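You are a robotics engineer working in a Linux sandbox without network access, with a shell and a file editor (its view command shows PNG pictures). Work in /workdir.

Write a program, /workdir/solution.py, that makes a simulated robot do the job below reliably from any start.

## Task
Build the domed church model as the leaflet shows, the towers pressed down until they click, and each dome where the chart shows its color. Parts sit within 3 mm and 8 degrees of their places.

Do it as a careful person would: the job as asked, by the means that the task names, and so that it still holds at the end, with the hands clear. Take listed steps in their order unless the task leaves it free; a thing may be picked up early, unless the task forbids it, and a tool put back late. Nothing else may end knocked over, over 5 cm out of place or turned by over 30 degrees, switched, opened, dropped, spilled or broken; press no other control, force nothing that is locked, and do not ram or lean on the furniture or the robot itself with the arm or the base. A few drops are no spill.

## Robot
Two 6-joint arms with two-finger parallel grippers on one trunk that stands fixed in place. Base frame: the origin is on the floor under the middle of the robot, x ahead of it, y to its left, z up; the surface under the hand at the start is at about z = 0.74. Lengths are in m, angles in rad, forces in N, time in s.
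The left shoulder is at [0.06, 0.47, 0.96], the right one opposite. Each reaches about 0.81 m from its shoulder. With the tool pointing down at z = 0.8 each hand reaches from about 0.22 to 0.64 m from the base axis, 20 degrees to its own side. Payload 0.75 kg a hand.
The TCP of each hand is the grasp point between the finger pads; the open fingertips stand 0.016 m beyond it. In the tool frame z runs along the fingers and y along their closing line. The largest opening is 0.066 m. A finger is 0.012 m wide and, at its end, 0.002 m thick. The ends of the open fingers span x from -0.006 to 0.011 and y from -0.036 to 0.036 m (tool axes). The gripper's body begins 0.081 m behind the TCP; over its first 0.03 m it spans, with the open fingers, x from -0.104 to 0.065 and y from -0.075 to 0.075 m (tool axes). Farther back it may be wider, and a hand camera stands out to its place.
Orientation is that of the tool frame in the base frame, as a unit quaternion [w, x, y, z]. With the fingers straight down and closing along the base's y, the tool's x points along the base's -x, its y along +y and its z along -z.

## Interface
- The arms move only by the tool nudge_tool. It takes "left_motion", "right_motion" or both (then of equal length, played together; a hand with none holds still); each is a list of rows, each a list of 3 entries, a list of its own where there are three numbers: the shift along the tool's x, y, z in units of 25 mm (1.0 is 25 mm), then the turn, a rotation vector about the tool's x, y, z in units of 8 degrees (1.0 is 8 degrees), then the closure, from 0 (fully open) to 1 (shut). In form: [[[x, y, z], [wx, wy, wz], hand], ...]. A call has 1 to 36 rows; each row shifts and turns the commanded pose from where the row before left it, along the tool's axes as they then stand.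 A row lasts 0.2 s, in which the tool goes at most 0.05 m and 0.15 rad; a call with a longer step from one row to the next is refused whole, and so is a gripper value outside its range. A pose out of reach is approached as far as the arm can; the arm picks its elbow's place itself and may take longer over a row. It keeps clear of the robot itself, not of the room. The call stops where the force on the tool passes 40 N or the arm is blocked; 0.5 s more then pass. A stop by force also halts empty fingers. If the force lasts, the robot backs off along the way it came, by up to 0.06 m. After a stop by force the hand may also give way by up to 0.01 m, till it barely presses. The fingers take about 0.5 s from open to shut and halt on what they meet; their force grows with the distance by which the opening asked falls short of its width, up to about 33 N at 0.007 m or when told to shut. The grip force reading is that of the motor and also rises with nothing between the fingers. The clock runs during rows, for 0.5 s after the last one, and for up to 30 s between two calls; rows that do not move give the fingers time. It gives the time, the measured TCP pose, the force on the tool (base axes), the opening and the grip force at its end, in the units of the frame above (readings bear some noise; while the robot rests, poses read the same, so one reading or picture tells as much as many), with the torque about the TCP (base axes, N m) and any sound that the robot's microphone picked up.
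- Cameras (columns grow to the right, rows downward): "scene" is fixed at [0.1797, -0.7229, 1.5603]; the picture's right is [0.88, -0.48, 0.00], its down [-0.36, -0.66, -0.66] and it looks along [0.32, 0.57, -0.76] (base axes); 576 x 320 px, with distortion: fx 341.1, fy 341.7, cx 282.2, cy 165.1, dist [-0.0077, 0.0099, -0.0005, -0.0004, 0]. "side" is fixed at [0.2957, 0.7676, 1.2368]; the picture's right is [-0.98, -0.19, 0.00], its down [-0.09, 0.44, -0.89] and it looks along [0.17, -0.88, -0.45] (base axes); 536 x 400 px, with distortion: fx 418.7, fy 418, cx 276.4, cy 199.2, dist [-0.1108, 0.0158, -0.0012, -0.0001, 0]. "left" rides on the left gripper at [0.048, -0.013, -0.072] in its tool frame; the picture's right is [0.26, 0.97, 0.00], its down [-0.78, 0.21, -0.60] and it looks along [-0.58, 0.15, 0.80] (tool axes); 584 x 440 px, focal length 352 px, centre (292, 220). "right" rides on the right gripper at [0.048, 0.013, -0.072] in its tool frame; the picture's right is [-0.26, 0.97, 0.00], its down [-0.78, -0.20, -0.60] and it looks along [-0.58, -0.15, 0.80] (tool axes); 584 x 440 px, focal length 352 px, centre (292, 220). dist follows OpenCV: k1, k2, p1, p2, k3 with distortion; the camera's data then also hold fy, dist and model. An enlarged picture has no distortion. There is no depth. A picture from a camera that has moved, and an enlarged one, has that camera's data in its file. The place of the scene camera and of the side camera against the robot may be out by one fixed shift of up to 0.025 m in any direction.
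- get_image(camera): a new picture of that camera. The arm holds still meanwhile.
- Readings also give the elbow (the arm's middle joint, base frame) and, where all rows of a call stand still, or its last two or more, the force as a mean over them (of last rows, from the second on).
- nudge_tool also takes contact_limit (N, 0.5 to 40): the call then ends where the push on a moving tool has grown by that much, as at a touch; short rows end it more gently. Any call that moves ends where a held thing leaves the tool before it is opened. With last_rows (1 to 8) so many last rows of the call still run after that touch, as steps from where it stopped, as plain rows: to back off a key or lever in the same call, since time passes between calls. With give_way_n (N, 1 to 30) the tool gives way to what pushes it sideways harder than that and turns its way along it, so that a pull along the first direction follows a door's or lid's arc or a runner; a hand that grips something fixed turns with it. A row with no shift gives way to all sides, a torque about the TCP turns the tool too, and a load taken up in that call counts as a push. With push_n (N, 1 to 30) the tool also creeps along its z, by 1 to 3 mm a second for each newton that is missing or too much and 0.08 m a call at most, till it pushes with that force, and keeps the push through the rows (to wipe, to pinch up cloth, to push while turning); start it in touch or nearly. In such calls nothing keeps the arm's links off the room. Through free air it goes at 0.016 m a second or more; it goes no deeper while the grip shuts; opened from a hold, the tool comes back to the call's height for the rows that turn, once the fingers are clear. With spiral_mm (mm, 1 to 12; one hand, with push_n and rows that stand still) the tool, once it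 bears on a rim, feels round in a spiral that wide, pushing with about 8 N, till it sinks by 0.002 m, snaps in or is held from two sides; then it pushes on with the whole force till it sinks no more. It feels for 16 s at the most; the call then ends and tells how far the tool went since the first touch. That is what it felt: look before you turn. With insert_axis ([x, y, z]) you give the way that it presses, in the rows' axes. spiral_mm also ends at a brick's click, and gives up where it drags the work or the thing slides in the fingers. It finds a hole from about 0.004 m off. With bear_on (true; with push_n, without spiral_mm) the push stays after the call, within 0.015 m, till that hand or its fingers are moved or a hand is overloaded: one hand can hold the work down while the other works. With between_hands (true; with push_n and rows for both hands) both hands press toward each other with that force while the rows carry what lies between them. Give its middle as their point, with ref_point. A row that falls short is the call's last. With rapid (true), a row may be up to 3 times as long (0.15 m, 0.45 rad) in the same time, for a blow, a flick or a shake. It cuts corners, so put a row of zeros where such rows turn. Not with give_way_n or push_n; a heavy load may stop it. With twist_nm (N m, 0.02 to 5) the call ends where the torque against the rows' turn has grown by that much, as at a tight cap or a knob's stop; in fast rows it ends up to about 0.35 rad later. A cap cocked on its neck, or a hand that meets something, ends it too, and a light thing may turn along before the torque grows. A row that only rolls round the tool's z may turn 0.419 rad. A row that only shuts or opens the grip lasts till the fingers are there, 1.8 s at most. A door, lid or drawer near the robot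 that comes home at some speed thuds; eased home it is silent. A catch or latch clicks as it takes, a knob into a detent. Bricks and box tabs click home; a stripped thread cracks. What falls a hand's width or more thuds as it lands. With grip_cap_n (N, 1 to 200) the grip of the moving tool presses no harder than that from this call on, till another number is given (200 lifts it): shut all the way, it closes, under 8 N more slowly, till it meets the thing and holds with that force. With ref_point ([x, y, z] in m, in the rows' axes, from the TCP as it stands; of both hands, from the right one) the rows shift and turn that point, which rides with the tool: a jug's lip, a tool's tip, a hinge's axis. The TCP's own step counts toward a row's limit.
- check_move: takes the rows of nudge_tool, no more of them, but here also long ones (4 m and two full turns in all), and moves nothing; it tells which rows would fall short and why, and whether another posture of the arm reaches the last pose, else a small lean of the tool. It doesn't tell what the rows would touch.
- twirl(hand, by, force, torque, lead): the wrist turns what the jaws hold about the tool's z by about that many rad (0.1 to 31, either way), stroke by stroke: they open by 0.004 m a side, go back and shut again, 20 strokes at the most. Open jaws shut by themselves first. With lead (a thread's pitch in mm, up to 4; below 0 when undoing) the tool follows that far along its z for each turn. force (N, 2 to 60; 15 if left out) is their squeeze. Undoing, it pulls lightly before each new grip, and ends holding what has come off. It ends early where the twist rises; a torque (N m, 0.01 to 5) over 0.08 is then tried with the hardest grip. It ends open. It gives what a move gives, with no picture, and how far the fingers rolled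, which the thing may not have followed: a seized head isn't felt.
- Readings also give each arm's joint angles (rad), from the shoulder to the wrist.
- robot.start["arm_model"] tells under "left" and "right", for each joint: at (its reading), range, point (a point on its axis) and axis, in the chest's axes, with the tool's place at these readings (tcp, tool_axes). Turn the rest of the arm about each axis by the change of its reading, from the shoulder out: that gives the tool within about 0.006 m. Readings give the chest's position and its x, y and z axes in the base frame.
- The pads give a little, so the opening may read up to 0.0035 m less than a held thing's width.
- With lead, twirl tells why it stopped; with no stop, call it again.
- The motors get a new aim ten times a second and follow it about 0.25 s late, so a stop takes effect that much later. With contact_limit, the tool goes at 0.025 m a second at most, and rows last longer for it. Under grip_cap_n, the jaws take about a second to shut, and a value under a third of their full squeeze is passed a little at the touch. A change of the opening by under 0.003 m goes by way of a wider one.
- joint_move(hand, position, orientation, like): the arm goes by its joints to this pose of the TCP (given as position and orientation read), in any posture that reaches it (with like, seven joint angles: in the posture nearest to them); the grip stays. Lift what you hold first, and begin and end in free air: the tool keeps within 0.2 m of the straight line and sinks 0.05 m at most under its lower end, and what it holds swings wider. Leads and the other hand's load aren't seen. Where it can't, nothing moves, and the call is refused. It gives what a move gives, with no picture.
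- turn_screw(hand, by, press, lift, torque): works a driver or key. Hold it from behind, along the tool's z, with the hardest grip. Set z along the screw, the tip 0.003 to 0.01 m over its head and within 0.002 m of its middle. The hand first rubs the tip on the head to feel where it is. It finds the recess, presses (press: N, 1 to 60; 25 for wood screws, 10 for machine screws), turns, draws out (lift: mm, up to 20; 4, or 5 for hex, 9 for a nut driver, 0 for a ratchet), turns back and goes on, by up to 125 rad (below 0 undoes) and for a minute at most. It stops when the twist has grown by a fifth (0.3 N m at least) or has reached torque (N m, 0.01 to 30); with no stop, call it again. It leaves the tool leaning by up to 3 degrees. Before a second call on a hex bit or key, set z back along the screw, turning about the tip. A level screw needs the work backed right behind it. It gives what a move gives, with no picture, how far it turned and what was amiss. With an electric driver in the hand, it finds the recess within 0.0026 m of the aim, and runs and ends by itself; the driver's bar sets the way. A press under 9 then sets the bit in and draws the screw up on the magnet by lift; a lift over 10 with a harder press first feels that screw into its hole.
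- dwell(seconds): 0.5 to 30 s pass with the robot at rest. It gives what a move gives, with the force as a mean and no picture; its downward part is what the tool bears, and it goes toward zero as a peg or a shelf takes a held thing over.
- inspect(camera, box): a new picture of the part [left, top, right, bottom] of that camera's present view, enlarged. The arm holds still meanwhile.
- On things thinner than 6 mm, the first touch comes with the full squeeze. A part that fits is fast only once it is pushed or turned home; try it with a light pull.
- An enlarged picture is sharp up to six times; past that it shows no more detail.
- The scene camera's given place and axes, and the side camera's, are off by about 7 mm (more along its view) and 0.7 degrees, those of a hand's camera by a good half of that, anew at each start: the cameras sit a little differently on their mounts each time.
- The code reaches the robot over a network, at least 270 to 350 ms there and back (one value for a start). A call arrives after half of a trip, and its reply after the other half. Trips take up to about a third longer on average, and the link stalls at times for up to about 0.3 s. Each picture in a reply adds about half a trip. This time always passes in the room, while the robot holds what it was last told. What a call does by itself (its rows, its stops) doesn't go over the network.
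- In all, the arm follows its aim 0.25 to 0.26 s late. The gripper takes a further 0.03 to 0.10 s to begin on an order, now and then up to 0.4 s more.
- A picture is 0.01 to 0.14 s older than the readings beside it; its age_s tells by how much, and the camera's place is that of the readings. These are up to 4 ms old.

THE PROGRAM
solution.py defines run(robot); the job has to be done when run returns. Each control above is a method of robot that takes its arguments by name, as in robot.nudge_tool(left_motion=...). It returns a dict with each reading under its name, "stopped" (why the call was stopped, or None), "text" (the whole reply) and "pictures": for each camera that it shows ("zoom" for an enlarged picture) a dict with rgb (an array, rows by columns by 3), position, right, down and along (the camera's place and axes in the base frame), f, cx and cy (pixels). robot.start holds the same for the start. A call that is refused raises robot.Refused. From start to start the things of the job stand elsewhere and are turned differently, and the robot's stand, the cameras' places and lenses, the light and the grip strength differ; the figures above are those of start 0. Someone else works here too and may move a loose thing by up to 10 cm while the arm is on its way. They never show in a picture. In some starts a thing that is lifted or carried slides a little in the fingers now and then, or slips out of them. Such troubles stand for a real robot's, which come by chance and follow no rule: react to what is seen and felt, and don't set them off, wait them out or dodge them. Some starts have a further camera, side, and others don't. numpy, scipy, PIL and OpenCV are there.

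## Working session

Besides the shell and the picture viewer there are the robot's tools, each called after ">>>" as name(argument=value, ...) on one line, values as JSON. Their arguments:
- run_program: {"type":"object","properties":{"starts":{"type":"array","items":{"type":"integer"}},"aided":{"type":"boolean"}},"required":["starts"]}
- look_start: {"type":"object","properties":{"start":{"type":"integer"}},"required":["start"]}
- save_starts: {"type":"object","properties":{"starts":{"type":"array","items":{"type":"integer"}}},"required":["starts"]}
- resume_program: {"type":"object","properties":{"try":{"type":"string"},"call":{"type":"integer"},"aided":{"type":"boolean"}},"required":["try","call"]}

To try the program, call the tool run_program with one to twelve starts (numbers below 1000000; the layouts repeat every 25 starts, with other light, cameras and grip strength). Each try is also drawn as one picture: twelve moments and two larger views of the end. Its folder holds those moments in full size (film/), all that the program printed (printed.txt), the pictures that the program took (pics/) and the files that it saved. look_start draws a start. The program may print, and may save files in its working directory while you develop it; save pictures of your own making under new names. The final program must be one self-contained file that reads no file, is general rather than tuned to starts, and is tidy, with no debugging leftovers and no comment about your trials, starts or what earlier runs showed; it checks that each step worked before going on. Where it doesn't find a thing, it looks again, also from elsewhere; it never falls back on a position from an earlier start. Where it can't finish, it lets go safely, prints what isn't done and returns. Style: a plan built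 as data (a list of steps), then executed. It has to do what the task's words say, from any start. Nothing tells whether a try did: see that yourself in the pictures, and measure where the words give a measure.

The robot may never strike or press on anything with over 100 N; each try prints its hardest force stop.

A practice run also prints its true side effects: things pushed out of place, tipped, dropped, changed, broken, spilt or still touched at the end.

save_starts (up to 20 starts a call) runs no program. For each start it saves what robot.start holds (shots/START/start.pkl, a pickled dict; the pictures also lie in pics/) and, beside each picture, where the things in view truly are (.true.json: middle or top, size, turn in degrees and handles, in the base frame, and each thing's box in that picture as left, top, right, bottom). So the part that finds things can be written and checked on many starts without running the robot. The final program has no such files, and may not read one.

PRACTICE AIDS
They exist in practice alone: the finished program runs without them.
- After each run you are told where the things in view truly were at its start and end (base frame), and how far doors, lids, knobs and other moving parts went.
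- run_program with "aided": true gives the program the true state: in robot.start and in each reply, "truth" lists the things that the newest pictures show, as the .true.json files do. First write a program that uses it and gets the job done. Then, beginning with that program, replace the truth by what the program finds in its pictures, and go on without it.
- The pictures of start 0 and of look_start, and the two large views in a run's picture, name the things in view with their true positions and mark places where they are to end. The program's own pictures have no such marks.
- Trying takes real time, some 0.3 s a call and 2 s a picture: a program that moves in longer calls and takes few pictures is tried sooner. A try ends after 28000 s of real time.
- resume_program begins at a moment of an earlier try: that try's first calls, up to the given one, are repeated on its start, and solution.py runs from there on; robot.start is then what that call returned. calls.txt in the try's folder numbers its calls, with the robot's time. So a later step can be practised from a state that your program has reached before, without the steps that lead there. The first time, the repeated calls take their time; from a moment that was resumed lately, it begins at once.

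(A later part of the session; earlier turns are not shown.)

```bash
cd /workdir && cat src/50_arm.py src/60_survey.py
```

```text
# ---------------------------------------------------------------------------
# Moving an arm and looking through its camera
# ---------------------------------------------------------------------------

FULL_OPENING = 0.066
SLACK = np.array([2.0, 14.0, 7.0, 4.0, 5.0, 3.0]) * 0.001  # half of each joint's dead band (rad)
STIFFNESS = np.array([70.0, 480.0, 240.0, 90.0, 90.0, 90.0])  # N m / rad


class Trouble(Exception):
    """A step has not gone as planned."""


def pointing(heading, lean):
    """The fingers down, then leaning towards the heading; the camera is on the near side."""
    return rot(UP * heading) @ rot([0, -lean, 0]) @ FINGERS_DOWN


def azimuth(hand, point):
    return np.arctan2(*(point - SHOULDER[hand])[1::-1])


def eased(joints, step):
    """Points along a chain of joint vectors, at most `step` apart, slow at both ends."""
    joints = np.array(joints)
    gaps = np.abs(np.diff(joints, axis=0)) * (1, 1, 0.7, 0.4, 0.5, 0.3)
    along = np.r_[0, np.cumsum(np.linalg.norm(gaps, axis=1))]
    count = int(1.5 * along[-1] / step) + 1
    share = np.arange(1, count + 1) / count
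    return np.array([np.interp(along[-1] * share ** 2 * (3 - 2 * share), along, angles)
                     for angles in joints.T]).T


def table_colour(rgb, lens, frame, expected, widths):
    """The commonest colour near the expected one, where the table should be."""
    pixels = np.stack(np.meshgrid(*(np.arange(0, size, 4) for size in lens.size)), -1)
    rays = lens.rays(pixels) @ frame[:3, :3].T
    spots = frame[:3, 3] + rays * (TABLE_Z - frame[2, 3]) / np.minimum(rays[..., 2:], -1e-3)
    colours = rgb[::4, ::4][(np.abs(spots[..., :2] - (0.48, -0.05)) < (0.2, 0.6)).all(-1)] + 1.0
    colours = colours[colours[:, 1] > 0.55 * expected[1]]
    tints, tint = np.log(colours[:, ::2] / colours[:, 1:2]), np.log(expected[::2] / expected[1])
    for width in widths:
        alike = np.abs(tints - tint).max(1) < width
        if alike.sum() < 300:
            return expected
        tint = np.median(tints[alike], 0)
    return np.median(colours[alike], 0)


def lens_of(picture):
    height, width = picture["rgb"].shape[:2]
    return Lens(picture["f"], picture["cx"] - 0.5, picture["cy"] - 0.5, width, height)


class Arm:
    """One arm. Poses are those of the jaws in the room, as far as the calibration knows."""

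    def __init__(self, robot, hand, calibration):
        self.robot, self.hand, self.calibration = robot, hand, calibration
        self.reply, self.closure, self.heard = robot.start, 0.0, ""
        picture = robot.start["pictures"][hand]
        self.white = table_colour(picture["rgb"], lens_of(picture), read_camera(picture),
                                  TABLE_RGB, (0.12, 0.07, 0.04, 0.03))
        self.take_aim_from_reading()

    def take_aim_from_reading(self):
        self.aim = read_tool(self.reply, self.hand)
        self.lead = np.array([0, 0.7, 0, 0, 0, 0]) * SLACK

    def joints(self):
        return joints_for(self.hand, read_tool(self.reply, self.hand))

    def tool(self):
        return self.calibration.true_tool(self.hand, self.joints())

    def opening(self):
        return self.reply[self.hand + "_width"]

    def joints_for(self, tool):
        joints = self.calibration.joints_for(self.hand, tool)
        if leeway(joints) < -0.06:
            raise Trouble("a pose is out of the arm's reach")
        return joints

    def rows_to(self, aim):
        """Rows that move the aim there, in the robot's own steps of 0.1 mm and 0.01 degrees."""
        twist = twist_between(self.aim, aim)
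        count = int(max(np.linalg.norm(twist[:3]) / 0.047, np.linalg.norm(twist[3:]) / 0.145)) + 1
        for left in range(count, 0, -1):
            shift, turn = twist_between(self.aim, aim).reshape(2, 3) @ self.aim[:3, :3] / left
            shift, turn = shift.round(4), (turn / DEG).round(2)
            yield [(shift / 0.025).tolist(), (turn / 8).tolist(), self.closure]
            self.aim = self.aim @ pose(shift, rot(turn * DEG))

    def play(self, rows, rest, **options):
        rows = rows + [[[0, 0, 0], [0, 0, 0], self.closure]] * rest
        for first in range(0, len(rows), 36):
            self.reply = self.robot.nudge_tool(**{self.hand + "_motion": rows[first:first + 36]}, **options)
            self.heard += str(self.reply.get("heard", ""))
            if self.reply["stopped"]:
                self.take_aim_from_reading()
                raise Trouble(self.reply["stopped"])

    def turn_joints(self, steps, rest=1):
        """Turns the joints by these steps, leading each by its dead band."""
        rows, aim = [], joints_for(self.hand, self.aim)
        for step in steps:
            lead = np.clip(self.lead + 4 * step, -SLACK, SLACK)
            aim = np.clip(aim + step + lead - self.lead, JOINT_LOW - 0.06, JOINT_HIGH + 0.03)
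            self.lead = lead
            rows += self.rows_to(forward(self.hand, aim)[0])
        self.play(rows, rest)

    def follow(self, path, step=0.07):
        """Goes through a chain of joint vectors."""
        here = self.joints()
        self.turn_joints(np.diff([here, *eased([here, *path], step)], axis=0), rest=2)

    def slide(self, target, step=0.02):
        """Goes straight to the pose."""
        here = self.tool()
        twist = twist_between(here, target)
        count = int(np.linalg.norm(twist[:3]) / 0.01) + 1
        self.follow([self.joints_for(nudged(here, twist * (k + 1) / count)) for k in range(count)], step)

    def descent(self, tool, depth):
        """How the joints turn when the tool goes straight down from this pose."""
        return self.joints_for(shifted(tool, -UP * depth)) - self.joints_for(tool)

    def settle(self, target, tolerance, point=(0, 0, 0)):
        """Hops down to the pose until this point of the tool is within the tolerance sideways.

        Every hop ends with all joints turning the same way, so friction holds them back
        alike each time and the last miss can be allowed for.
        """
        down = self.descent(target, 0.005)
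        down = np.copysign(np.maximum(np.abs(down), SLACK), down)
        for share in (1, 1, 0.8, 0.6, 0.6, 0.6):
            fix = share * (self.joints_for(target) - self.joints())
            self.turn_joints([(fix - down) / 2] * 2 + [down / 5] * 5)
            miss = carry(self.tool(), point) - carry(target, point)
            if np.hypot(*miss[:2]) < tolerance and abs(miss[2]) < 1.5 * MM:
                break

    def sink(self, depth):
        count = int(abs(depth) / 0.0015) + 1
        self.turn_joints([self.descent(self.tool(), depth) / count] * count)

    def trail(self):
        """How far the joints' aims lie from their readings."""
        return joints_for(self.hand, self.aim) - self.joints(), self.lead

    def press(self, force):
        """Bears down on what the hand touches with so many newtons more."""
        self.turn_joints([-force * self.calibration.jacobian(self.hand, self.joints())[2] / STIFFNESS / 3] * 3, 2)

    def relax(self, trail):
        """Takes the load off again: the aims trail as they did in free air."""
        aim, (gap, self.lead) = joints_for(self.hand, self.aim), trail
        path = np.linspace(aim, self.joints() + gap, 4)[1:]
        self.play([row for joints in path for row in self.rows_to(forward(self.hand, joints)[0])], 1)

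    def set_opening(self, opening, rest=4):
        self.closure = float(np.clip(1 - opening / FULL_OPENING, 0, 1))
        self.play([], rest)

    def view_of(self, picture):
        mount, lens = self.calibration.mount[self.hand], lens_of(picture)
        white = table_colour(picture["rgb"], lens, self.tool() @ mount, self.white, (0.03,))
        fingers = finger_solids(self.opening()), inverse(mount)
        view = View((picture["rgb"] / white).astype(np.float32), lens, self.tool() @ mount, [fingers])
        view.hand, view.joints, view.bare = self.hand, self.joints(), bare_table(view)
        return view

    def look(self):
        return self.view_of(self.robot.get_image(camera=self.hand)["pictures"][self.hand])


# ---------------------------------------------------------------------------
# Finding the base, and calibrating the arms on it
# ---------------------------------------------------------------------------

CELL = 0.004
MAP_XS, MAP_YS = np.arange(0.1, 1.0, CELL), np.arange(-0.85, 0.75, CELL)
ALONE = np.eye(4)


def map_points(z):
    x, y = np.meshgrid(MAP_XS, MAP_YS, indexing="ij")
    return np.stack([x, y, np.full_like(x, z)], -1)


def fit_in_room(view, group, frame, covariance, others=(), **options):
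    """View.fit for a pose, its covariance and the other things given in the room's axes."""
    camera = inverse(view.frame)
    axes = turned_axes(camera[:3, :3])
    return view.fit(group, camera @ frame, axes @ covariance @ axes.T,
                    [(solids, camera @ place) for solids, place in others], **options)


def find_jaws(views, covariance):
    """The fingers' pose in the camera's axes; they alone stay put from view to view."""
    steady = np.percentile([view.colour for view in views], 80, axis=0).astype(np.float32)
    solids, frame = views[0].foreground[0]
    covariance = lever(frame[:3, 3]) @ covariance @ lever(frame[:3, 3]).T
    return View(steady, views[0].lens, views[0].frame).fit(
        [(solids, ALONE)], frame, covariance, levels=(8, 8, 4, 2, 1, 1))


def find_deck(view):
    """How well, and where, the base's green deck shows in the view, up to quarter turns."""
    colour, seen = view.sample(view.colour, map_points(TABLE_Z + DECK_TOP * MM)[25:190, 80:330])
    red, green, blue = np.moveaxis(colour, -1, 0)
    deck = (red < 0.74 * green) & (blue < 1.15 * green) & (blue > 0.75 * green)
    votes = np.float32(seen * (2 * deck - 1))
    offsets = np.stack(np.meshgrid(*[np.arange(-42, 43) * CELL] * 2, indexing="ij"), -1)
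    best = 0, None
    for yaw in np.arange(0, 90, 5) * DEG:
        size = np.abs(offsets @ rot(UP * yaw)[:2, :2]).max(-1)
        inside, around = size < 0.094, (size > 0.1) & (size < 0.12)
        match = cv2.filter2D(votes, -1, (inside / inside.sum() - around / around.sum()) / 2,
                             borderType=cv2.BORDER_CONSTANT)
        i, j = np.unravel_index(match.argmax(), match.shape)
        if match[i, j] > best[0]:
            best = match[i, j], upright([MAP_XS[25 + i], MAP_YS[80 + j], TABLE_Z], yaw)
    return best


def base_under(deck, yaw):
    return upright(deck[:3, 3], yaw) @ pose(np.r_[-DECK_MIDDLE * MM, 0])


def bare_table(view):
    """1 where the picture shows the empty table, also in shadow."""
    red, green, blue = np.moveaxis(cv2.GaussianBlur(view.colour, (0, 0), 1.0) + 0.01, -1, 0)
    bare = (np.abs(red / green - 1) < 0.06) & (np.abs(blue / green - 0.985) < 0.065) & (green > 0.5)
    return np.float32(cv2.morphologyEx(np.uint8(bare), cv2.MORPH_OPEN, np.ones((3, 3))))


def occupancy(views, heights):
    """The share of the views that see something other than the table through each cell."""
    shares = []
    for z in heights:
        points = map_points(TABLE_Z + z)
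        samples = [view.sample(view.bare, points) for view in views]
        shares.append(sum((1 - bare) * seen for bare, seen in samples)
                      / (sum(seen * 1.0 for _, seen in samples) + 0.3))
    return np.float32(np.mean(shares, 0))


def over_base(base, points, margin):
    return (np.abs(carry(inverse(base), points)[..., :2]) < np.array([127.5, 116.5]) * MM + margin).all(-1)


def small_things(views, base):
    """The spots on the table at which something of a part's size stands."""
    filled = occupancy(views, (0.014, 0.022, 0.03))
    bulk = cv2.morphologyEx(filled, cv2.MORPH_OPEN, np.ones((15, 15)))
    bumps = cv2.GaussianBlur(filled - bulk, (0, 0), 2.2)
    points = map_points(TABLE_Z)
    peaks = ((bumps == cv2.dilate(bumps, np.ones((11, 11)))) & (bumps > 0.25)
             & (cv2.GaussianBlur(filled, (0, 0), 1) > 0.62)
             & ~over_base(base, points, 0.012) & (np.abs(points[..., 0] - 0.5) < 0.28))
    return points[peaks]


def in_sight(view, spot, height):
    return view.sample(view.bare, spot + np.array([[[0, 0, 0], [0, 0, height]]]))[1].all()


def unlikeness(view, kind, frame):
    """How much of the kind's look the picture fails to show at this pose: 0 is a perfect match."""
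    factor = 2 if (inverse(view.frame) @ frame)[2, 3] > 0.2 else 4
    sketch = view.sketch(factor, [(kind.solids, inverse(view.frame) @ frame)], [], 6)
    if sketch is None:
        return 1.0
    lens, low, drawing = sketch
    seen = view.level(factor)[1][low[1]:low[1] + lens.size[1], low[0]:low[0] + lens.size[0]]
    seen, drawn = cv2.GaussianBlur(seen, (0, 0), 0.9), features(drawing.colour, 1.2)
    near = cv2.dilate(np.uint8(drawing.owner == 0), np.ones((5, 5))) * (drawing.owner < 1)
    mask = near[2:-2, 2:-2, None] * np.float32([0.6, 1, 1])
    misfit = cv2.matchTemplate(seen, drawn[2:-2, 2:-2], cv2.TM_SQDIFF, mask=mask).min()
    return misfit / (((drawn - CHANNELS.sum(1))[2:-2, 2:-2] * mask) ** 2).sum()


def table_limits(views, base):
    """The x of the table's near edge and, for each y of the map, the x at which an easel begins."""
    points, filled = map_points(TABLE_Z), occupancy(views, (0.002,)) > 0.55
    edge = MAP_XS[(filled[:, np.abs(MAP_YS) < 0.35].mean(1) > 0.5) & (MAP_XS < 0.3)].max(initial=0.22)
    filled = np.uint8(filled & ~over_base(base, points, 0.008))
    bulky = cv2.morphologyEx(filled, cv2.MORPH_OPEN, np.ones((16, 16))) > 0
    next_table = maximum_filter1d(filled[(MAP_XS > 0.33) & (MAP_XS < 0.6)].mean(0) > 0.85, 13)
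    foot = np.where(bulky & ~next_table & (points[..., 0] > 0.6), points[..., 0], 1.0).min(0)
    return edge, maximum_filter1d(minimum_filter1d(foot, 27), 21)


def find_base(views):
    """Fits of the base, as (view, fit) pairs, in the views that show its deck."""
    decks = sorted(((*find_deck(view), view) for view in views), key=lambda deck: -deck[0])
    decks = [(deck, view) for match, deck, view in decks if match > 0.55]
    turns = []
    for quarter in range(4):
        fits = []
        for deck, view in decks:
            yaw = yaw_of(decks[0][0]) + quarter * np.pi / 2
            guess = base_under(deck, yaw + wrap(yaw_of(deck) - yaw, np.pi / 2))
            fits.append((view, fit_in_room(view, [(BASE, ALONE)], guess, spread(15 * MM, 3 * DEG),
                                           levels=(4, 4, 2, 1))))
        turns.append(fits)
    best = max(turns, key=lambda fits: sum(fit.score for _, fit in fits))
    return [(view, fit) for view, fit in best if fit.score > 0.35]


def on_table(frame):
    return upright(np.r_[frame[:2, 3], TABLE_Z], yaw_of(frame))


def fit_standing(view, kind, frame, others=(), doubt=5 * MM):
    """Fits a part that stands near this pose, turned any way."""
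    levels = (4, 2, 1) if (inverse(view.frame) @ frame)[2, 3] < 0.22 else (2, 2, 1)
    covariance = spread([doubt, doubt, 2 * MM], [0.6 * DEG, 0.6 * DEG, 10 * DEG])
    return max((fit_in_room(view, [(kind.solids, ALONE)], frame @ upright(np.zeros(3), turn * DEG),
                            covariance, others, levels=levels)
                for turn in ((0, 15, -15) if kind.sided else (0,))), key=lambda fit: fit.score)


def nearest_views(views, spot, count=5):
    views = [view for view in views if in_sight(view, spot, 0.06)]
    return sorted(views, key=lambda view: np.linalg.norm(view.frame[:3, 3] - spot))[:count]


def find_parts(views, spots, names):
    """Gives each of the named parts the spot that looks most like it; also the spots left over."""
    costs = np.ones((len(names), len(spots) + len(names)))
    costs[:, len(spots):] = 0.5
    for column, spot in enumerate(spots):
        near = nearest_views(views, spot)
        looks = {name: np.median([unlikeness(view, KINDS[name], pose(spot)) for view in near] or 1)
                 for name in set(names)}
        costs[:, column] = [looks[name] for name in names]
    columns = linear_sum_assignment(np.log(costs))[1]
    return ([(name, spots[column]) for name, column in zip(names, columns) if column < len(spots)],
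            [spot for column, spot in enumerate(spots) if column not in columns])


def measure_part(views, name, spot):
    """A standing part's pose, and its (view, fit) pairs."""
    fits = [(view, fit_standing(view, KINDS[name], pose(spot))) for view in nearest_views(views, spot)]
    fits = [(view, fit) for view, fit in fits if fit.score > 0.25]
    if not fits:
        return pose(spot), []
    frames = [on_table(view.frame @ fit.frame) for view, fit in fits]
    yaw = np.angle(sum(fit.score ** 2 * np.exp(8j * yaw_of(frame)) for (_, fit), frame in zip(fits, frames))) / 8
    return upright(np.median([frame[:3, 3] for frame in frames], 0), yaw), fits
```

```bash
cd /workdir && cat src/65_scene.py src/70_moves.py
```

```text
# ---------------------------------------------------------------------------
# The plan, and what stands where
# ---------------------------------------------------------------------------

Step = namedtuple("Step", "kind site peg")  # the site in the base's axes, and its peg's height (mm)


def on_deck(kind, column, row, *below):
    """Columns run from left to right and rows from the steps to the back, as on the chart."""
    x, y = DECK_MIDDLE + PEG_PITCH * np.array([column, row])
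    return Step(kind, (x, y, DECK_TOP + sum(KINDS[name].seat for name in below)), 9 if below else 12)


# The leaflet's stages; the order within a stage is free.
PLAN = [
    [on_deck("short tower", column, row) for column, row in ((-1, -1), (1, -1), (-1, 1), (1, 1))],
    [on_deck("tall tower", column, row) for column, row in ((0, -1), (-1, 0), (1, 0), (0, 1))],
    [on_deck("central tower", 0, 0)],
    [on_deck("purple dome", -1, -1, "short tower"), on_deck("pink dome", 1, -1, "short tower"),
     on_deck("yellow dome", -1, 1, "short tower"), on_deck("teal dome", 1, 1, "short tower")],
    [on_deck("orange dome", 0, -1, "tall tower"), on_deck("green dome", -1, 0, "tall tower"),
     on_deck("blue dome", 1, 0, "tall tower"), on_deck("red dome", 0, 1, "tall tower")],
    [on_deck("tent spire", 0, 0, "central tower")],
    [Step("tree", (*TREE_SPOT, PLAZA_TOP), 12), on_deck("gold dome", 0, 0, "central tower", "tent spire")],
]
STEPS = [step for stage in PLAN for step in stage]

Part = namedtuple("Part", "kind frame")


def site_in_base(step):
    return upright(np.array(step.site) * MM, np.pi / 8)


class Scene(namedtuple("Scene", "base built loose clutter table_edge easel_foot")):
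    """The base's pose, the steps done, the loose parts, and what else is on the table."""

    def site(self, step):
        return self.base @ site_in_base(step)

    def model(self):
        return [(BASE, ALONE)] + [(KINDS[step.kind].solids, site_in_base(step)) for step in self.built]

    def things(self):
        return ([(solids, self.base @ place) for solids, place in self.model()]
                + [(KINDS[part.kind].solids, part.frame) for part in self.loose])

    def without(self, part):
        return self._replace(loose=tuple(other for other in self.loose if other is not part))

    def with_part(self, part):
        return self._replace(loose=self.loose + (part,))

    def with_steps(self, steps):
        return self._replace(built=self.built + tuple(steps))

    def columns(self):
        """Upright cylinders (x, y, top, radius) that hold everything but the base and the easels."""
        columns = [(x, y, TABLE_Z + 0.055, 0.028) for x, y, _ in self.clutter]
        columns += [(*self.site(step)[:3, 3] + UP * step.peg * MM, 0.008)
                    for step in STEPS if step.peg == 12 and step not in self.built]
        for name, frame in list(self.loose) + [(step.kind, self.site(step)) for step in self.built]:
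            kind, tilt = KINDS[name], tilt_of(frame)
            shoulder = kind.seat or kind.height - 12
            levels = [(shoulder, kind.radius), (kind.height, 6)]
            if tilt > 10 * DEG:
                levels += [(shoulder * share, kind.radius) for share in (0, 0.33, 0.67)]
            columns += [(*carry(frame, UP * z * MM) + UP * radius * MM * np.sin(tilt), radius * MM)
                        for z, radius in levels]
        return np.array(columns)

    def distance(self, points):
        """How far points are from everything on the table (m)."""
        x, y, z = np.moveaxis(np.float32(points), -1, 0)
        foot = self.easel_foot[np.clip((y - MAP_YS[0]) / CELL, 0, len(MAP_YS) - 1).astype(int)]
        nearest = np.minimum(z - TABLE_Z, np.maximum(0.9 * (foot - x) + 0.38 * (z - TABLE_Z), z - 1.02))
        within = carry(inverse(self.base), points)
        for middle, half, top in ((0, (127.5, 116.5), PLAZA_TOP), (DECK_MIDDLE, 97, DECK_TOP),
                                  ((DECK_MIDDLE[0], -100), (26, 12), 31)):
            beside = (np.abs(within[..., :2] / MM - middle) - half).max(-1) * MM
            nearest = np.minimum(nearest, np.maximum(beside, within[..., 2] - top * MM))
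        for cx, cy, top, radius in self.columns():
            low = (z < top + 0.03) & (np.abs(x - cx) < 0.055)
            beside = np.hypot(x[low] - cx, y[low] - cy) - radius
            nearest[low] = np.minimum(nearest[low], np.maximum(beside, z[low] - top))
        return nearest
# ---------------------------------------------------------------------------
# Choosing grips and ways
# ---------------------------------------------------------------------------

LEANS = np.arange(-20, 56, 5) * DEG
FINGER_ROOM = 0.014  # how much wider than a part the fingers open
DETOUR = 1.0  # what it costs to set a part down and take it anew

Hold = namedtuple("Hold", "hand take put cost")  # take, put: the tool's pose in the part's axes


def lattice(xs, ys, zs):
    return list(itertools.product(*(np.linspace(low, high, int((high - low) / 19) + 2)
                                    for low, high in (xs, ys, zs))))


def hand_spheres(hand, opening):
    """Spheres (x, y, z, radius) in the tool's axes that outline the hand."""
    body = (lattice((-20, 18), (-75, 75), (-95, -77)) + lattice((-38, 25), (-33, 33), (-125, -107))
            + lattice((-120, -66), (-22, 22), (-113, -95))
            + lattice((41, 65), np.array([-12, 12]) - 15 * SIDE[hand], (-94, -70)))
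    edges = [solid.corners[:4] * (1 - share) + solid.corners[4:] * share
             for solid in finger_solids(opening) for share in (0, 0.1, 0.2, 0.35, 0.5, 0.65, 0.8, 1, 1.1)]
    fingers = np.vstack([np.vstack([corners, corners[1::2].mean(0)]) for corners in edges])
    wrist = [(0, 0, z, 42) for z in (-160, -190, -220)]
    return np.vstack([np.c_[body, np.full(len(body), 4)], np.c_[fingers, np.zeros(len(fingers))], wrist]) * MM


def part_spheres(kind, held):
    """Spheres in the tool's axes that outline a part held at this pose."""
    points = [np.vstack([ring(kind.radius * 0.8, z), UP * z]) for z in np.linspace(0, kind.height * 0.7, 3)]
    return np.c_[carry(held, np.vstack(points) * MM), np.full(27, 0.002)]


def clearance(scene, tools, joints, spheres):
    """For each tool pose, the least distance of the hand and the forearm from the scene."""
    points = spheres[:, :3] @ tools[:, :3, :3].swapaxes(1, 2) + tools[:, None, :3, 3]
    back = -arm_direction(joints[:, 0], joints[:, 1] + joints[:, 2])
    wrist = tools[:, :3, 3] - tools[:, :3, 2] * WRIST_TO_TCP
    forearm = wrist[:, None] + back[:, None] * np.arange(0.03, 0.25, 0.03)[:, None]
    radii = np.r_[spheres[:, 3], np.full(forearm.shape[1], 0.036)]
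    return (scene.distance(np.concatenate([points, forearm], 1)) - radii).min(1)


def grip_opening(kind):
    return kind.grip_width * MM + FINGER_ROOM


def grip(kind, heading, lean):
    """The tool's pose in the part's axes."""
    rotation = pointing(heading, lean)
    pad = np.array([3, 0, 14 if kind.sided else 10]) * MM
    return pose(UP * kind.grip_height * MM - rotation @ pad, rotation)


@functools.cache
def grips(name):
    kind = KINDS[name]
    headings = np.arange(0, 360, 45 if kind.sided else 15) * DEG
    return np.array([[grip(kind, heading, lean) for heading in headings] for lean in LEANS])


class Planner:
    def __init__(self, calibration):
        self.calibration = calibration

    def options(self, scene, name, frame, fitting=False):
        """For each hand and lean, the best grip on a part at this pose, and its cost."""
        choices, costs = grips(name), []
        tools = (frame @ choices).reshape(-1, 4, 4)
        above = tools + np.outer(np.r_[UP * (0.03 if fitting else 0.012), 0], [0, 0, 0, 1])
        lean = np.arccos(np.clip(-tools[:, 2, 2], -1, 1))
        for hand in HANDS:
            joints = self.calibration.joints_for(hand, tools)
            room = np.minimum(leeway(joints), leeway(self.calibration.joints_for(hand, above)))
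            good = np.flatnonzero((room > 0) & (np.abs(tools[:, 2, 1]) < 0.3))
            gap = clearance(scene, tools[good], joints[good], hand_spheres(hand, grip_opening(KINDS[name])))
            askew = wrap(np.arctan2(-tools[good, 0, 1], tools[good, 1, 1]) - joints[good, 0])
            cost = np.full(len(tools), np.inf)
            cost[good] = ((lean[good] / ((32 if fitting else 60) * DEG)) ** 2 + 0.15 * askew ** 2
                          + 0.5 * np.exp(-room[good] / 0.08) + 0.15 * (tools[good, 2, 0] < -0.01)
                          + np.where(gap > 0.002, 4 * np.exp(-gap / 0.004), np.inf))
            costs.append(cost.reshape(choices.shape[:2]))
        costs = np.array(costs)
        return choices[np.arange(len(LEANS)), costs.argmin(2)], costs.min(2)

    @staticmethod
    def join(taking, putting):
        """The best hold that serves both for taking a part and for putting it down."""
        total = taking[1] + putting[1]
        best = np.unravel_index(total.argmin(), total.shape)
        return Hold(HANDS[best[0]], taking[0][best], putting[0][best], total[best])

    def free_spots(self, scene, count=10):
        """Open places on the table that both hands reach, well apart from each other."""
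        spots = np.array([(x, y, TABLE_Z) for x in np.arange(scene.table_edge + 0.035, 0.56, 0.01)
                          for y in np.arange(-0.25, 0.251, 0.01)])
        level = scene.columns()
        room = (np.linalg.norm(spots[:, None, :2] - level[:, :2], axis=2) - level[:, 3]).min(1)
        far = np.max([np.linalg.norm(spots - SHOULDER[hand], axis=1) for hand in HANDS], 0)
        merit = np.minimum(room, 0.06) - 0.3 * np.maximum(far - 0.6, 0)
        merit[(room < 0.028) | over_base(scene.base, spots, 0.028)] = -np.inf
        merit[over_base(scene.base, spots, 0.05)] -= 0.01
        while count and merit.max() > -np.inf:
            spot = spots[merit.argmax()]
            merit[np.linalg.norm(spots - spot, axis=1) < 0.035] = -np.inf
            count -= 1
            yield spot

    def by_way_of_table(self, scene, part, putting, later):
        """The best way to set the part down elsewhere first: total cost, hold and pose."""
        taking = self.options(scene.without(part), *part)
        best = np.inf, None, None
        for spot in self.free_spots(scene.without(part)):
            frame = upright(spot, np.pi / 8)
            there = self.options(scene.without(part), part.kind, frame)
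            again = there if later is scene else self.options(later.without(part), part.kind, frame)
            hold = self.join(taking, there)
            best = min(best, (hold.cost + self.join(again, putting).cost, hold, frame), key=lambda way: way[0])
        return best

    def next_move(self, scene, todo):
        """The part to move next, the hold, and the step or the pose on the table that it goes to."""
        putting = {step: self.options(scene, step.kind, scene.site(step), True) for step in todo}

        def urgency(step):
            crowded = scene.with_steps(other for other in todo if other is not step)
            last = self.options(crowded, step.kind, scene.site(step), True)[1].min()
            return min(last, 50) - 0.9 * min(putting[step][1].min(), 50)

        step = max(todo, key=urgency)
        alike = [other for other in todo if other.kind == step.kind]
        parts = [part for part in scene.loose if part.kind == step.kind]
        if len(parts) < len(alike):
            raise Trouble(f"no {step.kind} is in sight")
        taking = [self.options(scene.without(part), *part) for part in parts]
        costs = [[min(self.join(take, putting[other]).cost, take[1].min() + putting[other][1].min() + DETOUR, 50)
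                  for take in taking] for other in alike]
        chosen = linear_sum_assignment(costs)[1][alike.index(step)]
        part, hold = parts[chosen], self.join(taking[chosen], putting[step])
        if hold.cost > taking[chosen][1].min() + putting[step][1].min() + DETOUR:
            cost, first_hold, frame = self.by_way_of_table(scene, part, putting[step], scene)
            if cost + DETOUR < hold.cost:
                return part, first_hold, frame
        if hold.cost == np.inf:
            raise Trouble(f"no grip gets the {step.kind} to its place")
        return part, hold, step

    def within_reach(self, hand, tool, inward=0.0):
        """The pose, drawn towards the shoulder by at least `inward`, and as far as the arm needs."""
        direction = unit((SHOULDER[hand] - tool[:3, 3]) * (1, 1, 0))
        tools = np.tile(tool, (120, 1, 1))
        tools[:, :3, 3] += np.outer(inward + 0.002 * np.arange(120), direction)
        return tools[np.argmax(leeway(self.calibration.joints_for(hand, tools)) >= 0)]

    def ascent(self, hand, tool, height, inward):
        """Joint vectors that lift the tool to this height and then draw it in."""
        rise = max(height - tool[2, 3], 0)
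        lifted = [shifted(tool, UP * z) for z in np.linspace(0, rise, int(rise / 0.015) + 2)]
        tools = [self.within_reach(hand, frame) for frame in lifted]
        tools += [self.within_reach(hand, lifted[-1], pull) for pull in np.arange(inward, 0, -0.03)[::-1]]
        return self.calibration.joints_for(hand, np.array(tools))

    def route(self, scene, hand, start, goal, spheres):
        """The lowest clear way between two tool poses: up, across and down, as joint vectors."""
        def gaps(joints):
            tools = np.array([self.calibration.true_tool(hand, angles) for angles in joints])
            return clearance(scene, tools, joints, spheres)

        best = -np.inf, None
        lowest = min(start[2, 3], goal[2, 3])
        for height, inward in itertools.product(np.arange(lowest, max(lowest, 1.13) + 0.01, 0.025), (0, 0.06, 0.12)):
            up, down = (self.ascent(hand, tool, height, inward) for tool in (start, goal))
            if leeway(np.vstack([up, down])).min() < -0.001:
                continue
            across = np.linspace(up[-1], down[-1], int(np.abs(up[-1] - down[-1]).max() / 0.04) + 2)
            margin = min(gaps(across).min() - 0.024,
                         *(gap.min() - min(gap[0] - 0.003, 0.015) for gap in (gaps(up), gaps(down))))
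            if margin > best[0]:
                best = margin, (up[1:], across[-1:], down[-2::-1])
            if margin >= 0:
                break
        if best[0] < -0.012:
            raise Trouble("there is no clear way for the hand")
        return best[1]
```

```bash
cd /workdir && cat src/80_build.py; cat dev/build.sh dev/trace.py dev/short.py
```

```text
# ---------------------------------------------------------------------------
# Doing the work
# ---------------------------------------------------------------------------

# Where the left hand looks from: x, y, heading and lean (degrees); the right hand mirrors it
LOOKOUTS = [(0.30, 0.05, 0, -10), (0.30, 0.28, 0, -15), (0.40, 0.18, 70, 0), (0.48, 0.24, 0, -5),
            (0.42, 0.40, -60, 0), (0.55, 0.42, -110, 0), (0.52, 0.50, 0, -12), (0.30, 0.52, 0, -15)]


# Where the load is aimed at its peg, try by try (mm)
TRIES = [(0, 0)] * 3 + [(np.cos(angle), np.sin(angle)) for angle in np.arange(7) * 3 * 2 * np.pi / 7]


def lookout(hand, x, y, heading, lean):
    return pose([x, y * SIDE[hand], 1.05], pointing(heading * DEG * SIDE[hand], lean * DEG))


def aligned(frame, target, sided):
    """The target's pose, turned about its axis to be as near to the frame as the part's shape allows."""
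    turn = target[:3, :3].T @ frame[:3, :3]
    spin = np.arctan2(turn[1, 0] - turn[0, 1], turn[0, 0] + turn[1, 1])
    return target @ upright(np.zeros(3), spin - wrap(spin, np.pi / 4) if sided else spin)


class Builder:
    def __init__(self, robot):
        self.calibration = Calibration(robot.start)
        self.arms = {hand: Arm(robot, hand, self.calibration) for hand in HANDS}
        self.planner = Planner(self.calibration)
        self.scene = None
        self.busy = "right"  # the hand that is not parked
        self.load = None  # the part in that hand, with its pose in the tool's axes

    @property
    def arm(self):
        return self.arms[self.busy]

    # --- getting about ---

    def go(self, tool):
        arm = self.arm
        if self.scene is None:
            return arm.follow([arm.joints_for(tool)])
        spheres = hand_spheres(arm.hand, arm.opening())
        if self.load:
            spheres = np.vstack([spheres, part_spheres(KINDS[self.load.kind], self.load.frame)])
        for leg in self.planner.route(self.scene, arm.hand, arm.tool(), tool, spheres):
            if np.abs(leg - arm.joints()).max() > 0.01:
                arm.follow(leg)

    def use(self, hand):
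        if hand != self.busy:
            self.go(lookout(self.busy, *LOOKOUTS[-1]))
            self.busy = hand

    def above(self, tool, height):
        return self.planner.within_reach(self.busy, shifted(tool, UP * height))

    def rise(self, height):
        tool = self.arm.tool()
        self.arm.follow(self.planner.ascent(self.busy, tool, tool[2, 3] + height, 0)[1:], 0.025)

    # --- taking stock ---

    def look_around(self):
        views = []
        for hand in HANDS:
            self.use(hand)
            self.arm.set_opening(FULL_OPENING)
            for place in LOOKOUTS[::SIDE[hand]]:
                self.go(lookout(hand, *place))
                views.append(self.arm.look())
        return views

    def reframe(self, views):
        self.calibration.solve(6)
        for view in views:
            view.frame = self.calibration.camera(view.hand, view.joints)

    def calibrate(self, views):
        """Fits the arms' hidden errors to what they saw of their fingers, the base and the parts."""
        calibration = self.calibration
        own = {hand: [view for view in views if view.hand == hand] for hand in HANDS}
        for hand in HANDS:
            fingers = find_jaws(own[hand], spread(6 * MM, 0.6 * DEG)).frame
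            calibration.mount[hand] = inverse(fingers)
            calibration.mount_prior[hand] = inverse(fingers), spread(1.5 * MM, 0.35 * DEG)
            for view in own[hand]:
                view.foreground, view.hidden = [(view.foreground[0][0], fingers)], None
                view.frame = calibration.camera(hand, view.joints)
        fits = find_base(views)
        if {view.hand for view, _ in fits} != set(HANDS):
            raise Trouble("the base is not in sight")
        calibration.add(on_table(fits[0][0].frame @ fits[0][1].frame), fits)
        self.reframe(views)
        base = calibration.stands[0]
        for name, spot in find_parts(views, small_things(views, base), [step.kind for step in STEPS])[0]:
            calibration.add(*measure_part(views, name, spot))
        self.reframe(views)
        for hand in HANDS:
            for view in own[hand]:
                view.foreground = [(view.foreground[0][0], inverse(calibration.mount[hand]))]
            fingers = find_jaws(own[hand], spread(3 * MM, 0.1 * DEG)).frame
            calibration.jaws[hand] = calibration.mount[hand] @ fingers
            calibration.mount[hand] = inverse(fingers)
        return on_table(calibration.stands[0])

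    def take_stock(self):
        views = self.look_around()
        if self.scene is None:
            base, built = self.calibrate(views), ()
            limits = table_limits(views, base)
        else:
            base, built, limits = self.scene.base, self.scene.built, self.scene[-2:]
        names = [step.kind for step in STEPS if step not in built]
        found, others = find_parts(views, small_things(views, base), names)
        loose = tuple(Part(name, measure_part(views, name, spot)[0]) for name, spot in found)
        self.scene = Scene(base, built, loose, [spot for spot in others if spot[0] > 0.3], *limits)

    # --- measuring at close range ---

    def see_part(self, part, doubt):
        """The part as it stands before the open hand."""
        view, kind = self.arm.look(), KINDS[part.kind]
        fit = fit_standing(view, kind, part.frame, self.scene.things(), doubt)
        frame = view.frame @ fit.frame
        if fit.score < 0.22 or unlikeness(view, kind, frame) > 0.7:
            raise Trouble(f"the {part.kind} is not where it was")
        return Part(part.kind, aligned(part.frame, frame, kind.sided))

    def see_load(self, view):
        """Measures how the part lies in the fingers."""
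        kind, held = KINDS[self.load.kind], self.load.frame
        play = 0.8 * DEG if kind.sided else 2.5 * DEG
        pivot = lever(-held[:3, 2] * kind.grip_height * MM)
        covariance = pivot @ spread([2.5 * MM, 0.6 * MM, 2.5 * MM], [play, 4 * DEG, play]) @ pivot.T
        mount = self.calibration.mount[self.busy]
        axes = turned_axes(mount[:3, :3].T)
        fit = view.fit([(kind.solids, ALONE)], inverse(mount) @ held, axes @ covariance @ axes.T,
                       [(solids, inverse(view.frame) @ frame) for solids, frame in self.scene.things()],
                       levels=(8, 4, 2, 1))
        if fit.score < 0.18:
            raise Trouble(f"the {self.load.kind} is not seen in the fingers")
        self.load = Part(self.load.kind, mount @ fit.frame)

    def see_site(self, view, step, site, doubt):
        """Measures where the step's site is, from the whole model round it."""
        others = [(KINDS[part.kind].solids, part.frame) for part in self.scene.loose]
        if self.load:
            others.append((KINDS[self.load.kind].solids, self.arm.tool() @ self.load.frame))
        model = [(solids, inverse(site_in_base(step)) @ place) for solids, place in self.scene.model()]
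        fit = fit_in_room(view, model, site, spread(doubt, [0.4 * DEG, 0.4 * DEG, doubt / 0.2]), others,
                          levels=(4, 2, 1) if doubt > 2 * MM else (2, 1))
        if fit.score < 0.2:
            raise Trouble("the base is not where it was")
        site = view.frame @ fit.frame
        self.scene = self.scene._replace(base=on_table(on_table(site) @ inverse(site_in_base(step))))
        return site

    # --- handling ---

    def check_grip(self):
        if abs(self.arm.opening() + 0.0015 - KINDS[self.load.kind].grip_width * MM) > 0.005:
            raise Trouble(f"the {self.load.kind} is not in the fingers")

    def pick(self, part, hold):
        self.use(hold.hand)
        arm, kind, scene = self.arm, KINDS[part.kind], self.scene
        arm.set_opening(grip_opening(kind), rest=1)
        self.go(self.above(part.frame @ hold.take, kind.height * MM - kind.grip_height * MM + 0.035))
        self.scene = scene.without(part)
        try:
            part = self.see_part(part, 5 * MM)
            arm.slide(self.above(part.frame @ hold.take, 0.03))
            arm.slide(self.above(part.frame @ hold.take, 0.01), 0.008)
            part = self.see_part(part, 2 * MM)
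            arm.settle(part.frame @ hold.take, 0.9 * MM)
        except Trouble:
            self.scene = scene
            raise
        held = inverse(arm.tool()) @ part.frame
        arm.set_opening(kind.grip_width * MM + 0.003, rest=2)
        arm.set_opening(0, rest=5)
        self.load = Part(part.kind, shifted(held, [0, -carry(held, UP * kind.grip_height * MM)[1], 0]))
        self.check_grip()
        self.rise(0.03)
        self.check_grip()

    def carrying(self, target, height=0.0):
        """The tool's pose that puts the load this high above the target."""
        frame = aligned(self.arm.tool() @ self.load.frame, target, KINDS[self.load.kind].sided)
        return frame @ pose(UP * height) @ inverse(self.load.frame)

    def offset_from(self, target):
        return (inverse(target) @ self.arm.tool() @ self.load.frame)[:3, 3]

    def let_go(self):
        self.arm.set_opening(self.arm.opening() + FINGER_ROOM + 0.001)
        self.load = None

    def set_down(self, hold, frame):
        arm, name = self.arm, self.load.kind
        self.go(self.above(frame @ hold.put, 0.04))
        self.check_grip()
        self.see_load(arm.look())
        arm.slide(self.carrying(frame, 0.012), 0.008)
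        arm.settle(self.carrying(frame, 0.005), 2 * MM)
        trail = arm.trail()
        arm.sink(self.offset_from(frame)[2] + 0.003)
        arm.relax(trail)
        part = Part(name, on_table(arm.tool() @ self.load.frame))
        self.let_go()
        self.rise(KINDS[name].height * MM - KINDS[name].grip_height * MM + 0.025)
        self.scene = self.scene.with_part(self.see_part(part, 3 * MM))

    def sight_on(self, step, site, doubt):
        self.check_grip()
        view = self.arm.look()
        self.see_load(view)
        return self.see_site(view, step, site, doubt)

    def thread(self, step, site):
        """Lowers the load most of the way onto its peg, with a new aim whenever it lands on top."""
        arm, peg = self.arm, step.peg * MM
        for aside in TRIES:
            site = self.sight_on(step, site, 1.2 * MM)
            target = self.carrying(site @ pose(np.r_[aside, 0] * MM), peg + 0.004)
            arm.settle(target, 0.45 * MM, self.load.frame[:3, 3])
            trail = arm.trail()
            arm.sink(self.offset_from(site)[2] - peg + 0.006)
            if self.offset_from(site)[2] < peg - 0.0035:
                return site, trail
            arm.relax(trail)
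            arm.slide(self.above(arm.tool(), 0.009), 0.008)
        raise Trouble(f"the {step.kind} does not go onto its peg")

    def mount(self, hold, step):
        arm, kind, site = self.arm, KINDS[step.kind], self.scene.site(step)
        self.go(self.above(site @ hold.put, step.peg * MM + 0.045))
        site = self.sight_on(step, site, 4 * MM)
        arm.slide(self.above(self.carrying(site), step.peg * MM + 0.012), 0.012)
        arm.heard = ""
        site, trail = self.thread(step, site)
        arm.sink(self.offset_from(site)[2] + 0.001)
        for _ in range(6 if kind.sided else 1):
            if "snap" not in arm.heard:
                arm.press(4)
        arm.relax(trail)
        self.let_go()
        self.rise(kind.height * MM - kind.grip_height * MM + 0.02)
        self.check_mounted(step, site)
        self.scene = self.scene.with_steps([step])

    def check_mounted(self, step, site):
        view, kind = self.arm.look(), KINDS[step.kind]
        site = self.see_site(view, step, site, 2 * MM)
        fit = fit_in_room(view, [(kind.solids, ALONE)], site, spread(2.5 * MM, 2 * DEG), self.scene.things())
        return fit, twist_between(site, view.frame @ fit.frame)

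    def build(self):
        self.take_stock()
        for stage in PLAN:
            while todo := [step for step in stage if step not in self.scene.built]:
                part, hold, goal = self.planner.next_move(self.scene, todo)
                self.pick(part, hold)
                if isinstance(goal, Step):
                    self.mount(hold, goal)
                else:
                    self.set_down(hold, goal)


def run(robot):
    try:
        Builder(robot).build()
    except Trouble as trouble:
        print("Not done:", trouble)
#!/bin/bash
# usage: dev/build.sh extra files...
cd /workdir; cat src/*.py "$@" > solution.py; python -c "import ast;ast.parse(open('solution.py').read())"


# ---- tracing (development only)
import pickle,time,traceback
np.set_printoptions(precision=1,suppress=True,linewidth=220)
_L=[]; _S={'n':-1,'b':None,'fits':[]}
def _plain(sc): return sc and (sc.base,[STEPS.index(s) for s in sc.built],[tuple(p) for p in sc.loose],sc.clutter,sc.table_edge,sc.easel_foot)
def _say(*a): print('%4.0f'%max(x.reply['t'] for x in _S['b'].arms.values()),*a,flush=True)
def _tw(a,b):
    e=twist_between(a,b); return '(%.1f %.1f %.1f|%.1f %.1f %.1f)'%(*e[:3]/MM,*e[3:]/DEG)
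def _wrap(cls,name,after=None,before=None):
    f=getattr(cls,name)
    def g(self,*a,**k):
        m=before(self,*a,**k) if before else None
        r=f(self,*a,**k)
        if after: after(self,m,r,*a,**k)
        return r
    setattr(cls,name,g)
def _view(self,m,v,P):
    b=_S['b']; _S['n']+=1
    _L.append(dict(n=_S['n'],hand=self.hand,jpg=cv2.imencode('.png',P['rgb'])[1],lens=(P['f'],P['cx'],P['cy']),white=np.median(P['rgb'].reshape(-1,3)[::50]/np.maximum(v.colour.reshape(-1,3)[::50],1e-3),0),frame=v.frame,joints=v.joints,opening=self.opening(),
        mount=self.calibration.mount[self.hand],scene=_plain(b.scene),load=b.load and tuple(b.load),calls=[]))
_wrap(Arm,'view_of',_view)
def _look(self):
    r=self.robot.get_image(camera=self.hand); v=self.view_of(r['pictures'][self.hand]); _L[-1]['truth']=r.get('truth'); return v
Arm.look=_look
_wrap(View,'fit',lambda s,m,r,*a,**k:_S['fits'].append(r))
_wrap(Builder,'__init__',before=lambda s,*a:_S.update(b=s))
def _sp(s,m,r,part,doubt):
    _say('  #%d part'%_S['n'],_tw(part.frame,r.frame),'s%.2f'%max(f.score for f in _S['fits'][-(3 if KINDS[part.kind].sided else 1):])); _L[-1]['calls'].append(('part',tuple(part),r.frame))
_wrap(Builder,'see_part',_sp)
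def _sl(s,m,r,view):
    _say('  #%d load'%_S['n'],_tw(m.frame,s.load.frame),'s%.2f w%.1f'%(_S['fits'][-1].score,s.arm.opening()/MM)); _L[-1]['calls'].append(('load',tuple(m),s.load.frame))
_wrap(Builder,'see_load',_sl,lambda s,v:s.load)
def _ss(s,m,r,view,step,site,doubt):
    _S['site']=r; _say('  #%d site'%_S['n'],_tw(site,r),'s%.2f'%_S['fits'][-1].score); _L[-1]['calls'].append(('site',STEPS.index(step),site,doubt,r))
_wrap(Builder,'see_site',_ss)
_F=lambda s:'F%s %s'%(np.round(s.reply[s.hand+'_ft_force']).astype(int),s.reply.get('heard') or '')
def _off(s):
    b=_S['b']; st=_S.get('site'); 
    if st is None or not b.load: return ''
    e=(s.tool()@b.load.frame)[:3,3]-st[:3,3]; az=azimuth(s.hand,st[:3,3]); e=rot(-UP*az)@e/MM
    return 'foot r%.1f t%.1f z%.1f'%tuple(e)
_wrap(Arm,'sink',lambda s,m,r,d:_say('    sink %.1f'%(d/MM),_tw(shifted(m,-UP*d),s.tool()),_off(s),_F(s)),lambda s,d:s.tool())
def _sb(s,T,tol,point=(0,0,0)): _S['hop']=(T,point,[])
def _sa(s,m,r,T,*a): _say('    settle',*_S['hop'][2],_tw(T,s.tool()),_off(s)); _S['hop']=None
_wrap(Arm,'settle',_sa,_sb)
def _tj(s,m,r,*a,**k):
    _S.setdefault('trail',[]).append((s.hand,s.joints(),joints_for(s.hand,s.aim),s.lead,s.reply[s.hand+'_ft_force'],s.opening(),_S['n']))
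    if _S.get('hop'): T,p,l=_S['hop']; l.append('[%.1f %.1f %.1f]'%tuple(rot(-UP*azimuth(s.hand,T[:3,3]))@(carry(s.tool(),p)-carry(T,p))/MM))
_wrap(Arm,'turn_joints',_tj)
_wrap(Builder,'check_mounted',lambda s,m,r,*a:_say('  #%d mounted s%.2f'%(_S['n'],r[0].score),r[1][:3]/MM,r[1][3:]/DEG,s.arm.heard))
_wrap(Arm,'slide',lambda s,m,r,T,*a:_say('    slide',_tw(T,s.tool()),_F(s)))
_wrap(Arm,'press',lambda s,m,r,f:_say('    press',f,_off(s),_F(s)),lambda s,f:s.tool())
_wrap(Arm,'relax',lambda s,m,r,f:_say('    relax',_tw(m,s.tool()),_F(s)),lambda s,f:s.tool())
_wrap(Builder,'let_go',lambda s,m,r:_say('    open',_tw(m,s.arm.tool()),_F(s.arm)),lambda s:s.arm.tool())
_wrap(Builder,'go',lambda s,m,r,T:s.scene and _say('    go',_tw(T,s.arm.tool()),s.arm.reply.get('heard') or ''))
_wrap(Builder,'pick',None,lambda s,p,h:_S.update(site=None) or _say('PICK',p.kind,(p.frame[:2,3]/MM).round(),h.hand,'lean %.0f cost %.1f'%(-np.arctan2(h.take[0,2]*0+(inverse(h.take)[0,2]),-inverse(h.take)[2,2])/DEG,h.cost)))
_wrap(Builder,'mount',None,lambda s,h,st:_say('MOUNT',st.kind,(s.scene.site(st)[:3,3]/MM).round()))
_wrap(Builder,'set_down',None,lambda s,h,F:_say('SET DOWN',(F[:2,3]/MM).round()))
_wrap(Builder,'take_stock',lambda s,m,r:_say('STOCK base',(s.scene.base[:2,3]/MM).round(),'%.0f'%(yaw_of(s.scene.base)/DEG),len(s.scene.loose),'parts',len(s.scene.clutter),'clutter; jaws',*[_tw(ALONE,j) for j in s.calibration.jaws.values()]))
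_T=Trouble.__init__
def _ti(s,*a): _T(s,*a); _say('TROUBLE',*a,'#%d'%_S['n'],'last scores',[round(float(f.score),2) for f in _S['fits'][-3:]])
Trouble.__init__=_ti
_run=run
def run(robot):
    import sys; out=sys.stdout; sys.stdout=open('trace.txt','w'); t0=time.time()
    try: _run(robot)
    except Exception: traceback.print_exc(file=sys.stdout); raise
    finally:
        sys.stdout.close(); sys.stdout=out; b=_S['b']
        pickle.dump((_L,b.calibration.__dict__|{'sightings':[]},_S.get('trail')),open('log.pkl','wb'))
        T=open('trace.txt').read().split('\n')
        print('built',b.scene and len(b.scene.built),'pics',len(_L),'real %.0fs'%(time.time()-t0),*[l for l in T if 'TROUBLE' in l or 'Not done' in l][-4:],sep=' ')


def _build(self):
    self.take_stock()
    far=lambda st:max(st,key=lambda s:self.scene.site(s)[0,3])
    for stage in [[far(s)] for s in PLAN[:6]]+[[s] for s in PLAN[6][::-1]]:
        for k in range(4):
            todo=[step for step in stage if step not in self.scene.built]
            if not todo: break
            try:
                part, hold, goal = self.planner.next_move(self.scene, todo)
                self.pick(part, hold)
                if isinstance(goal, Step): self.mount(hold, goal)
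                else: self.set_down(hold, goal)
            except Trouble as t:
                if self.load: raise
                if 'no grip' in str(t): break
                self.take_stock()
Builder.build=_build
```

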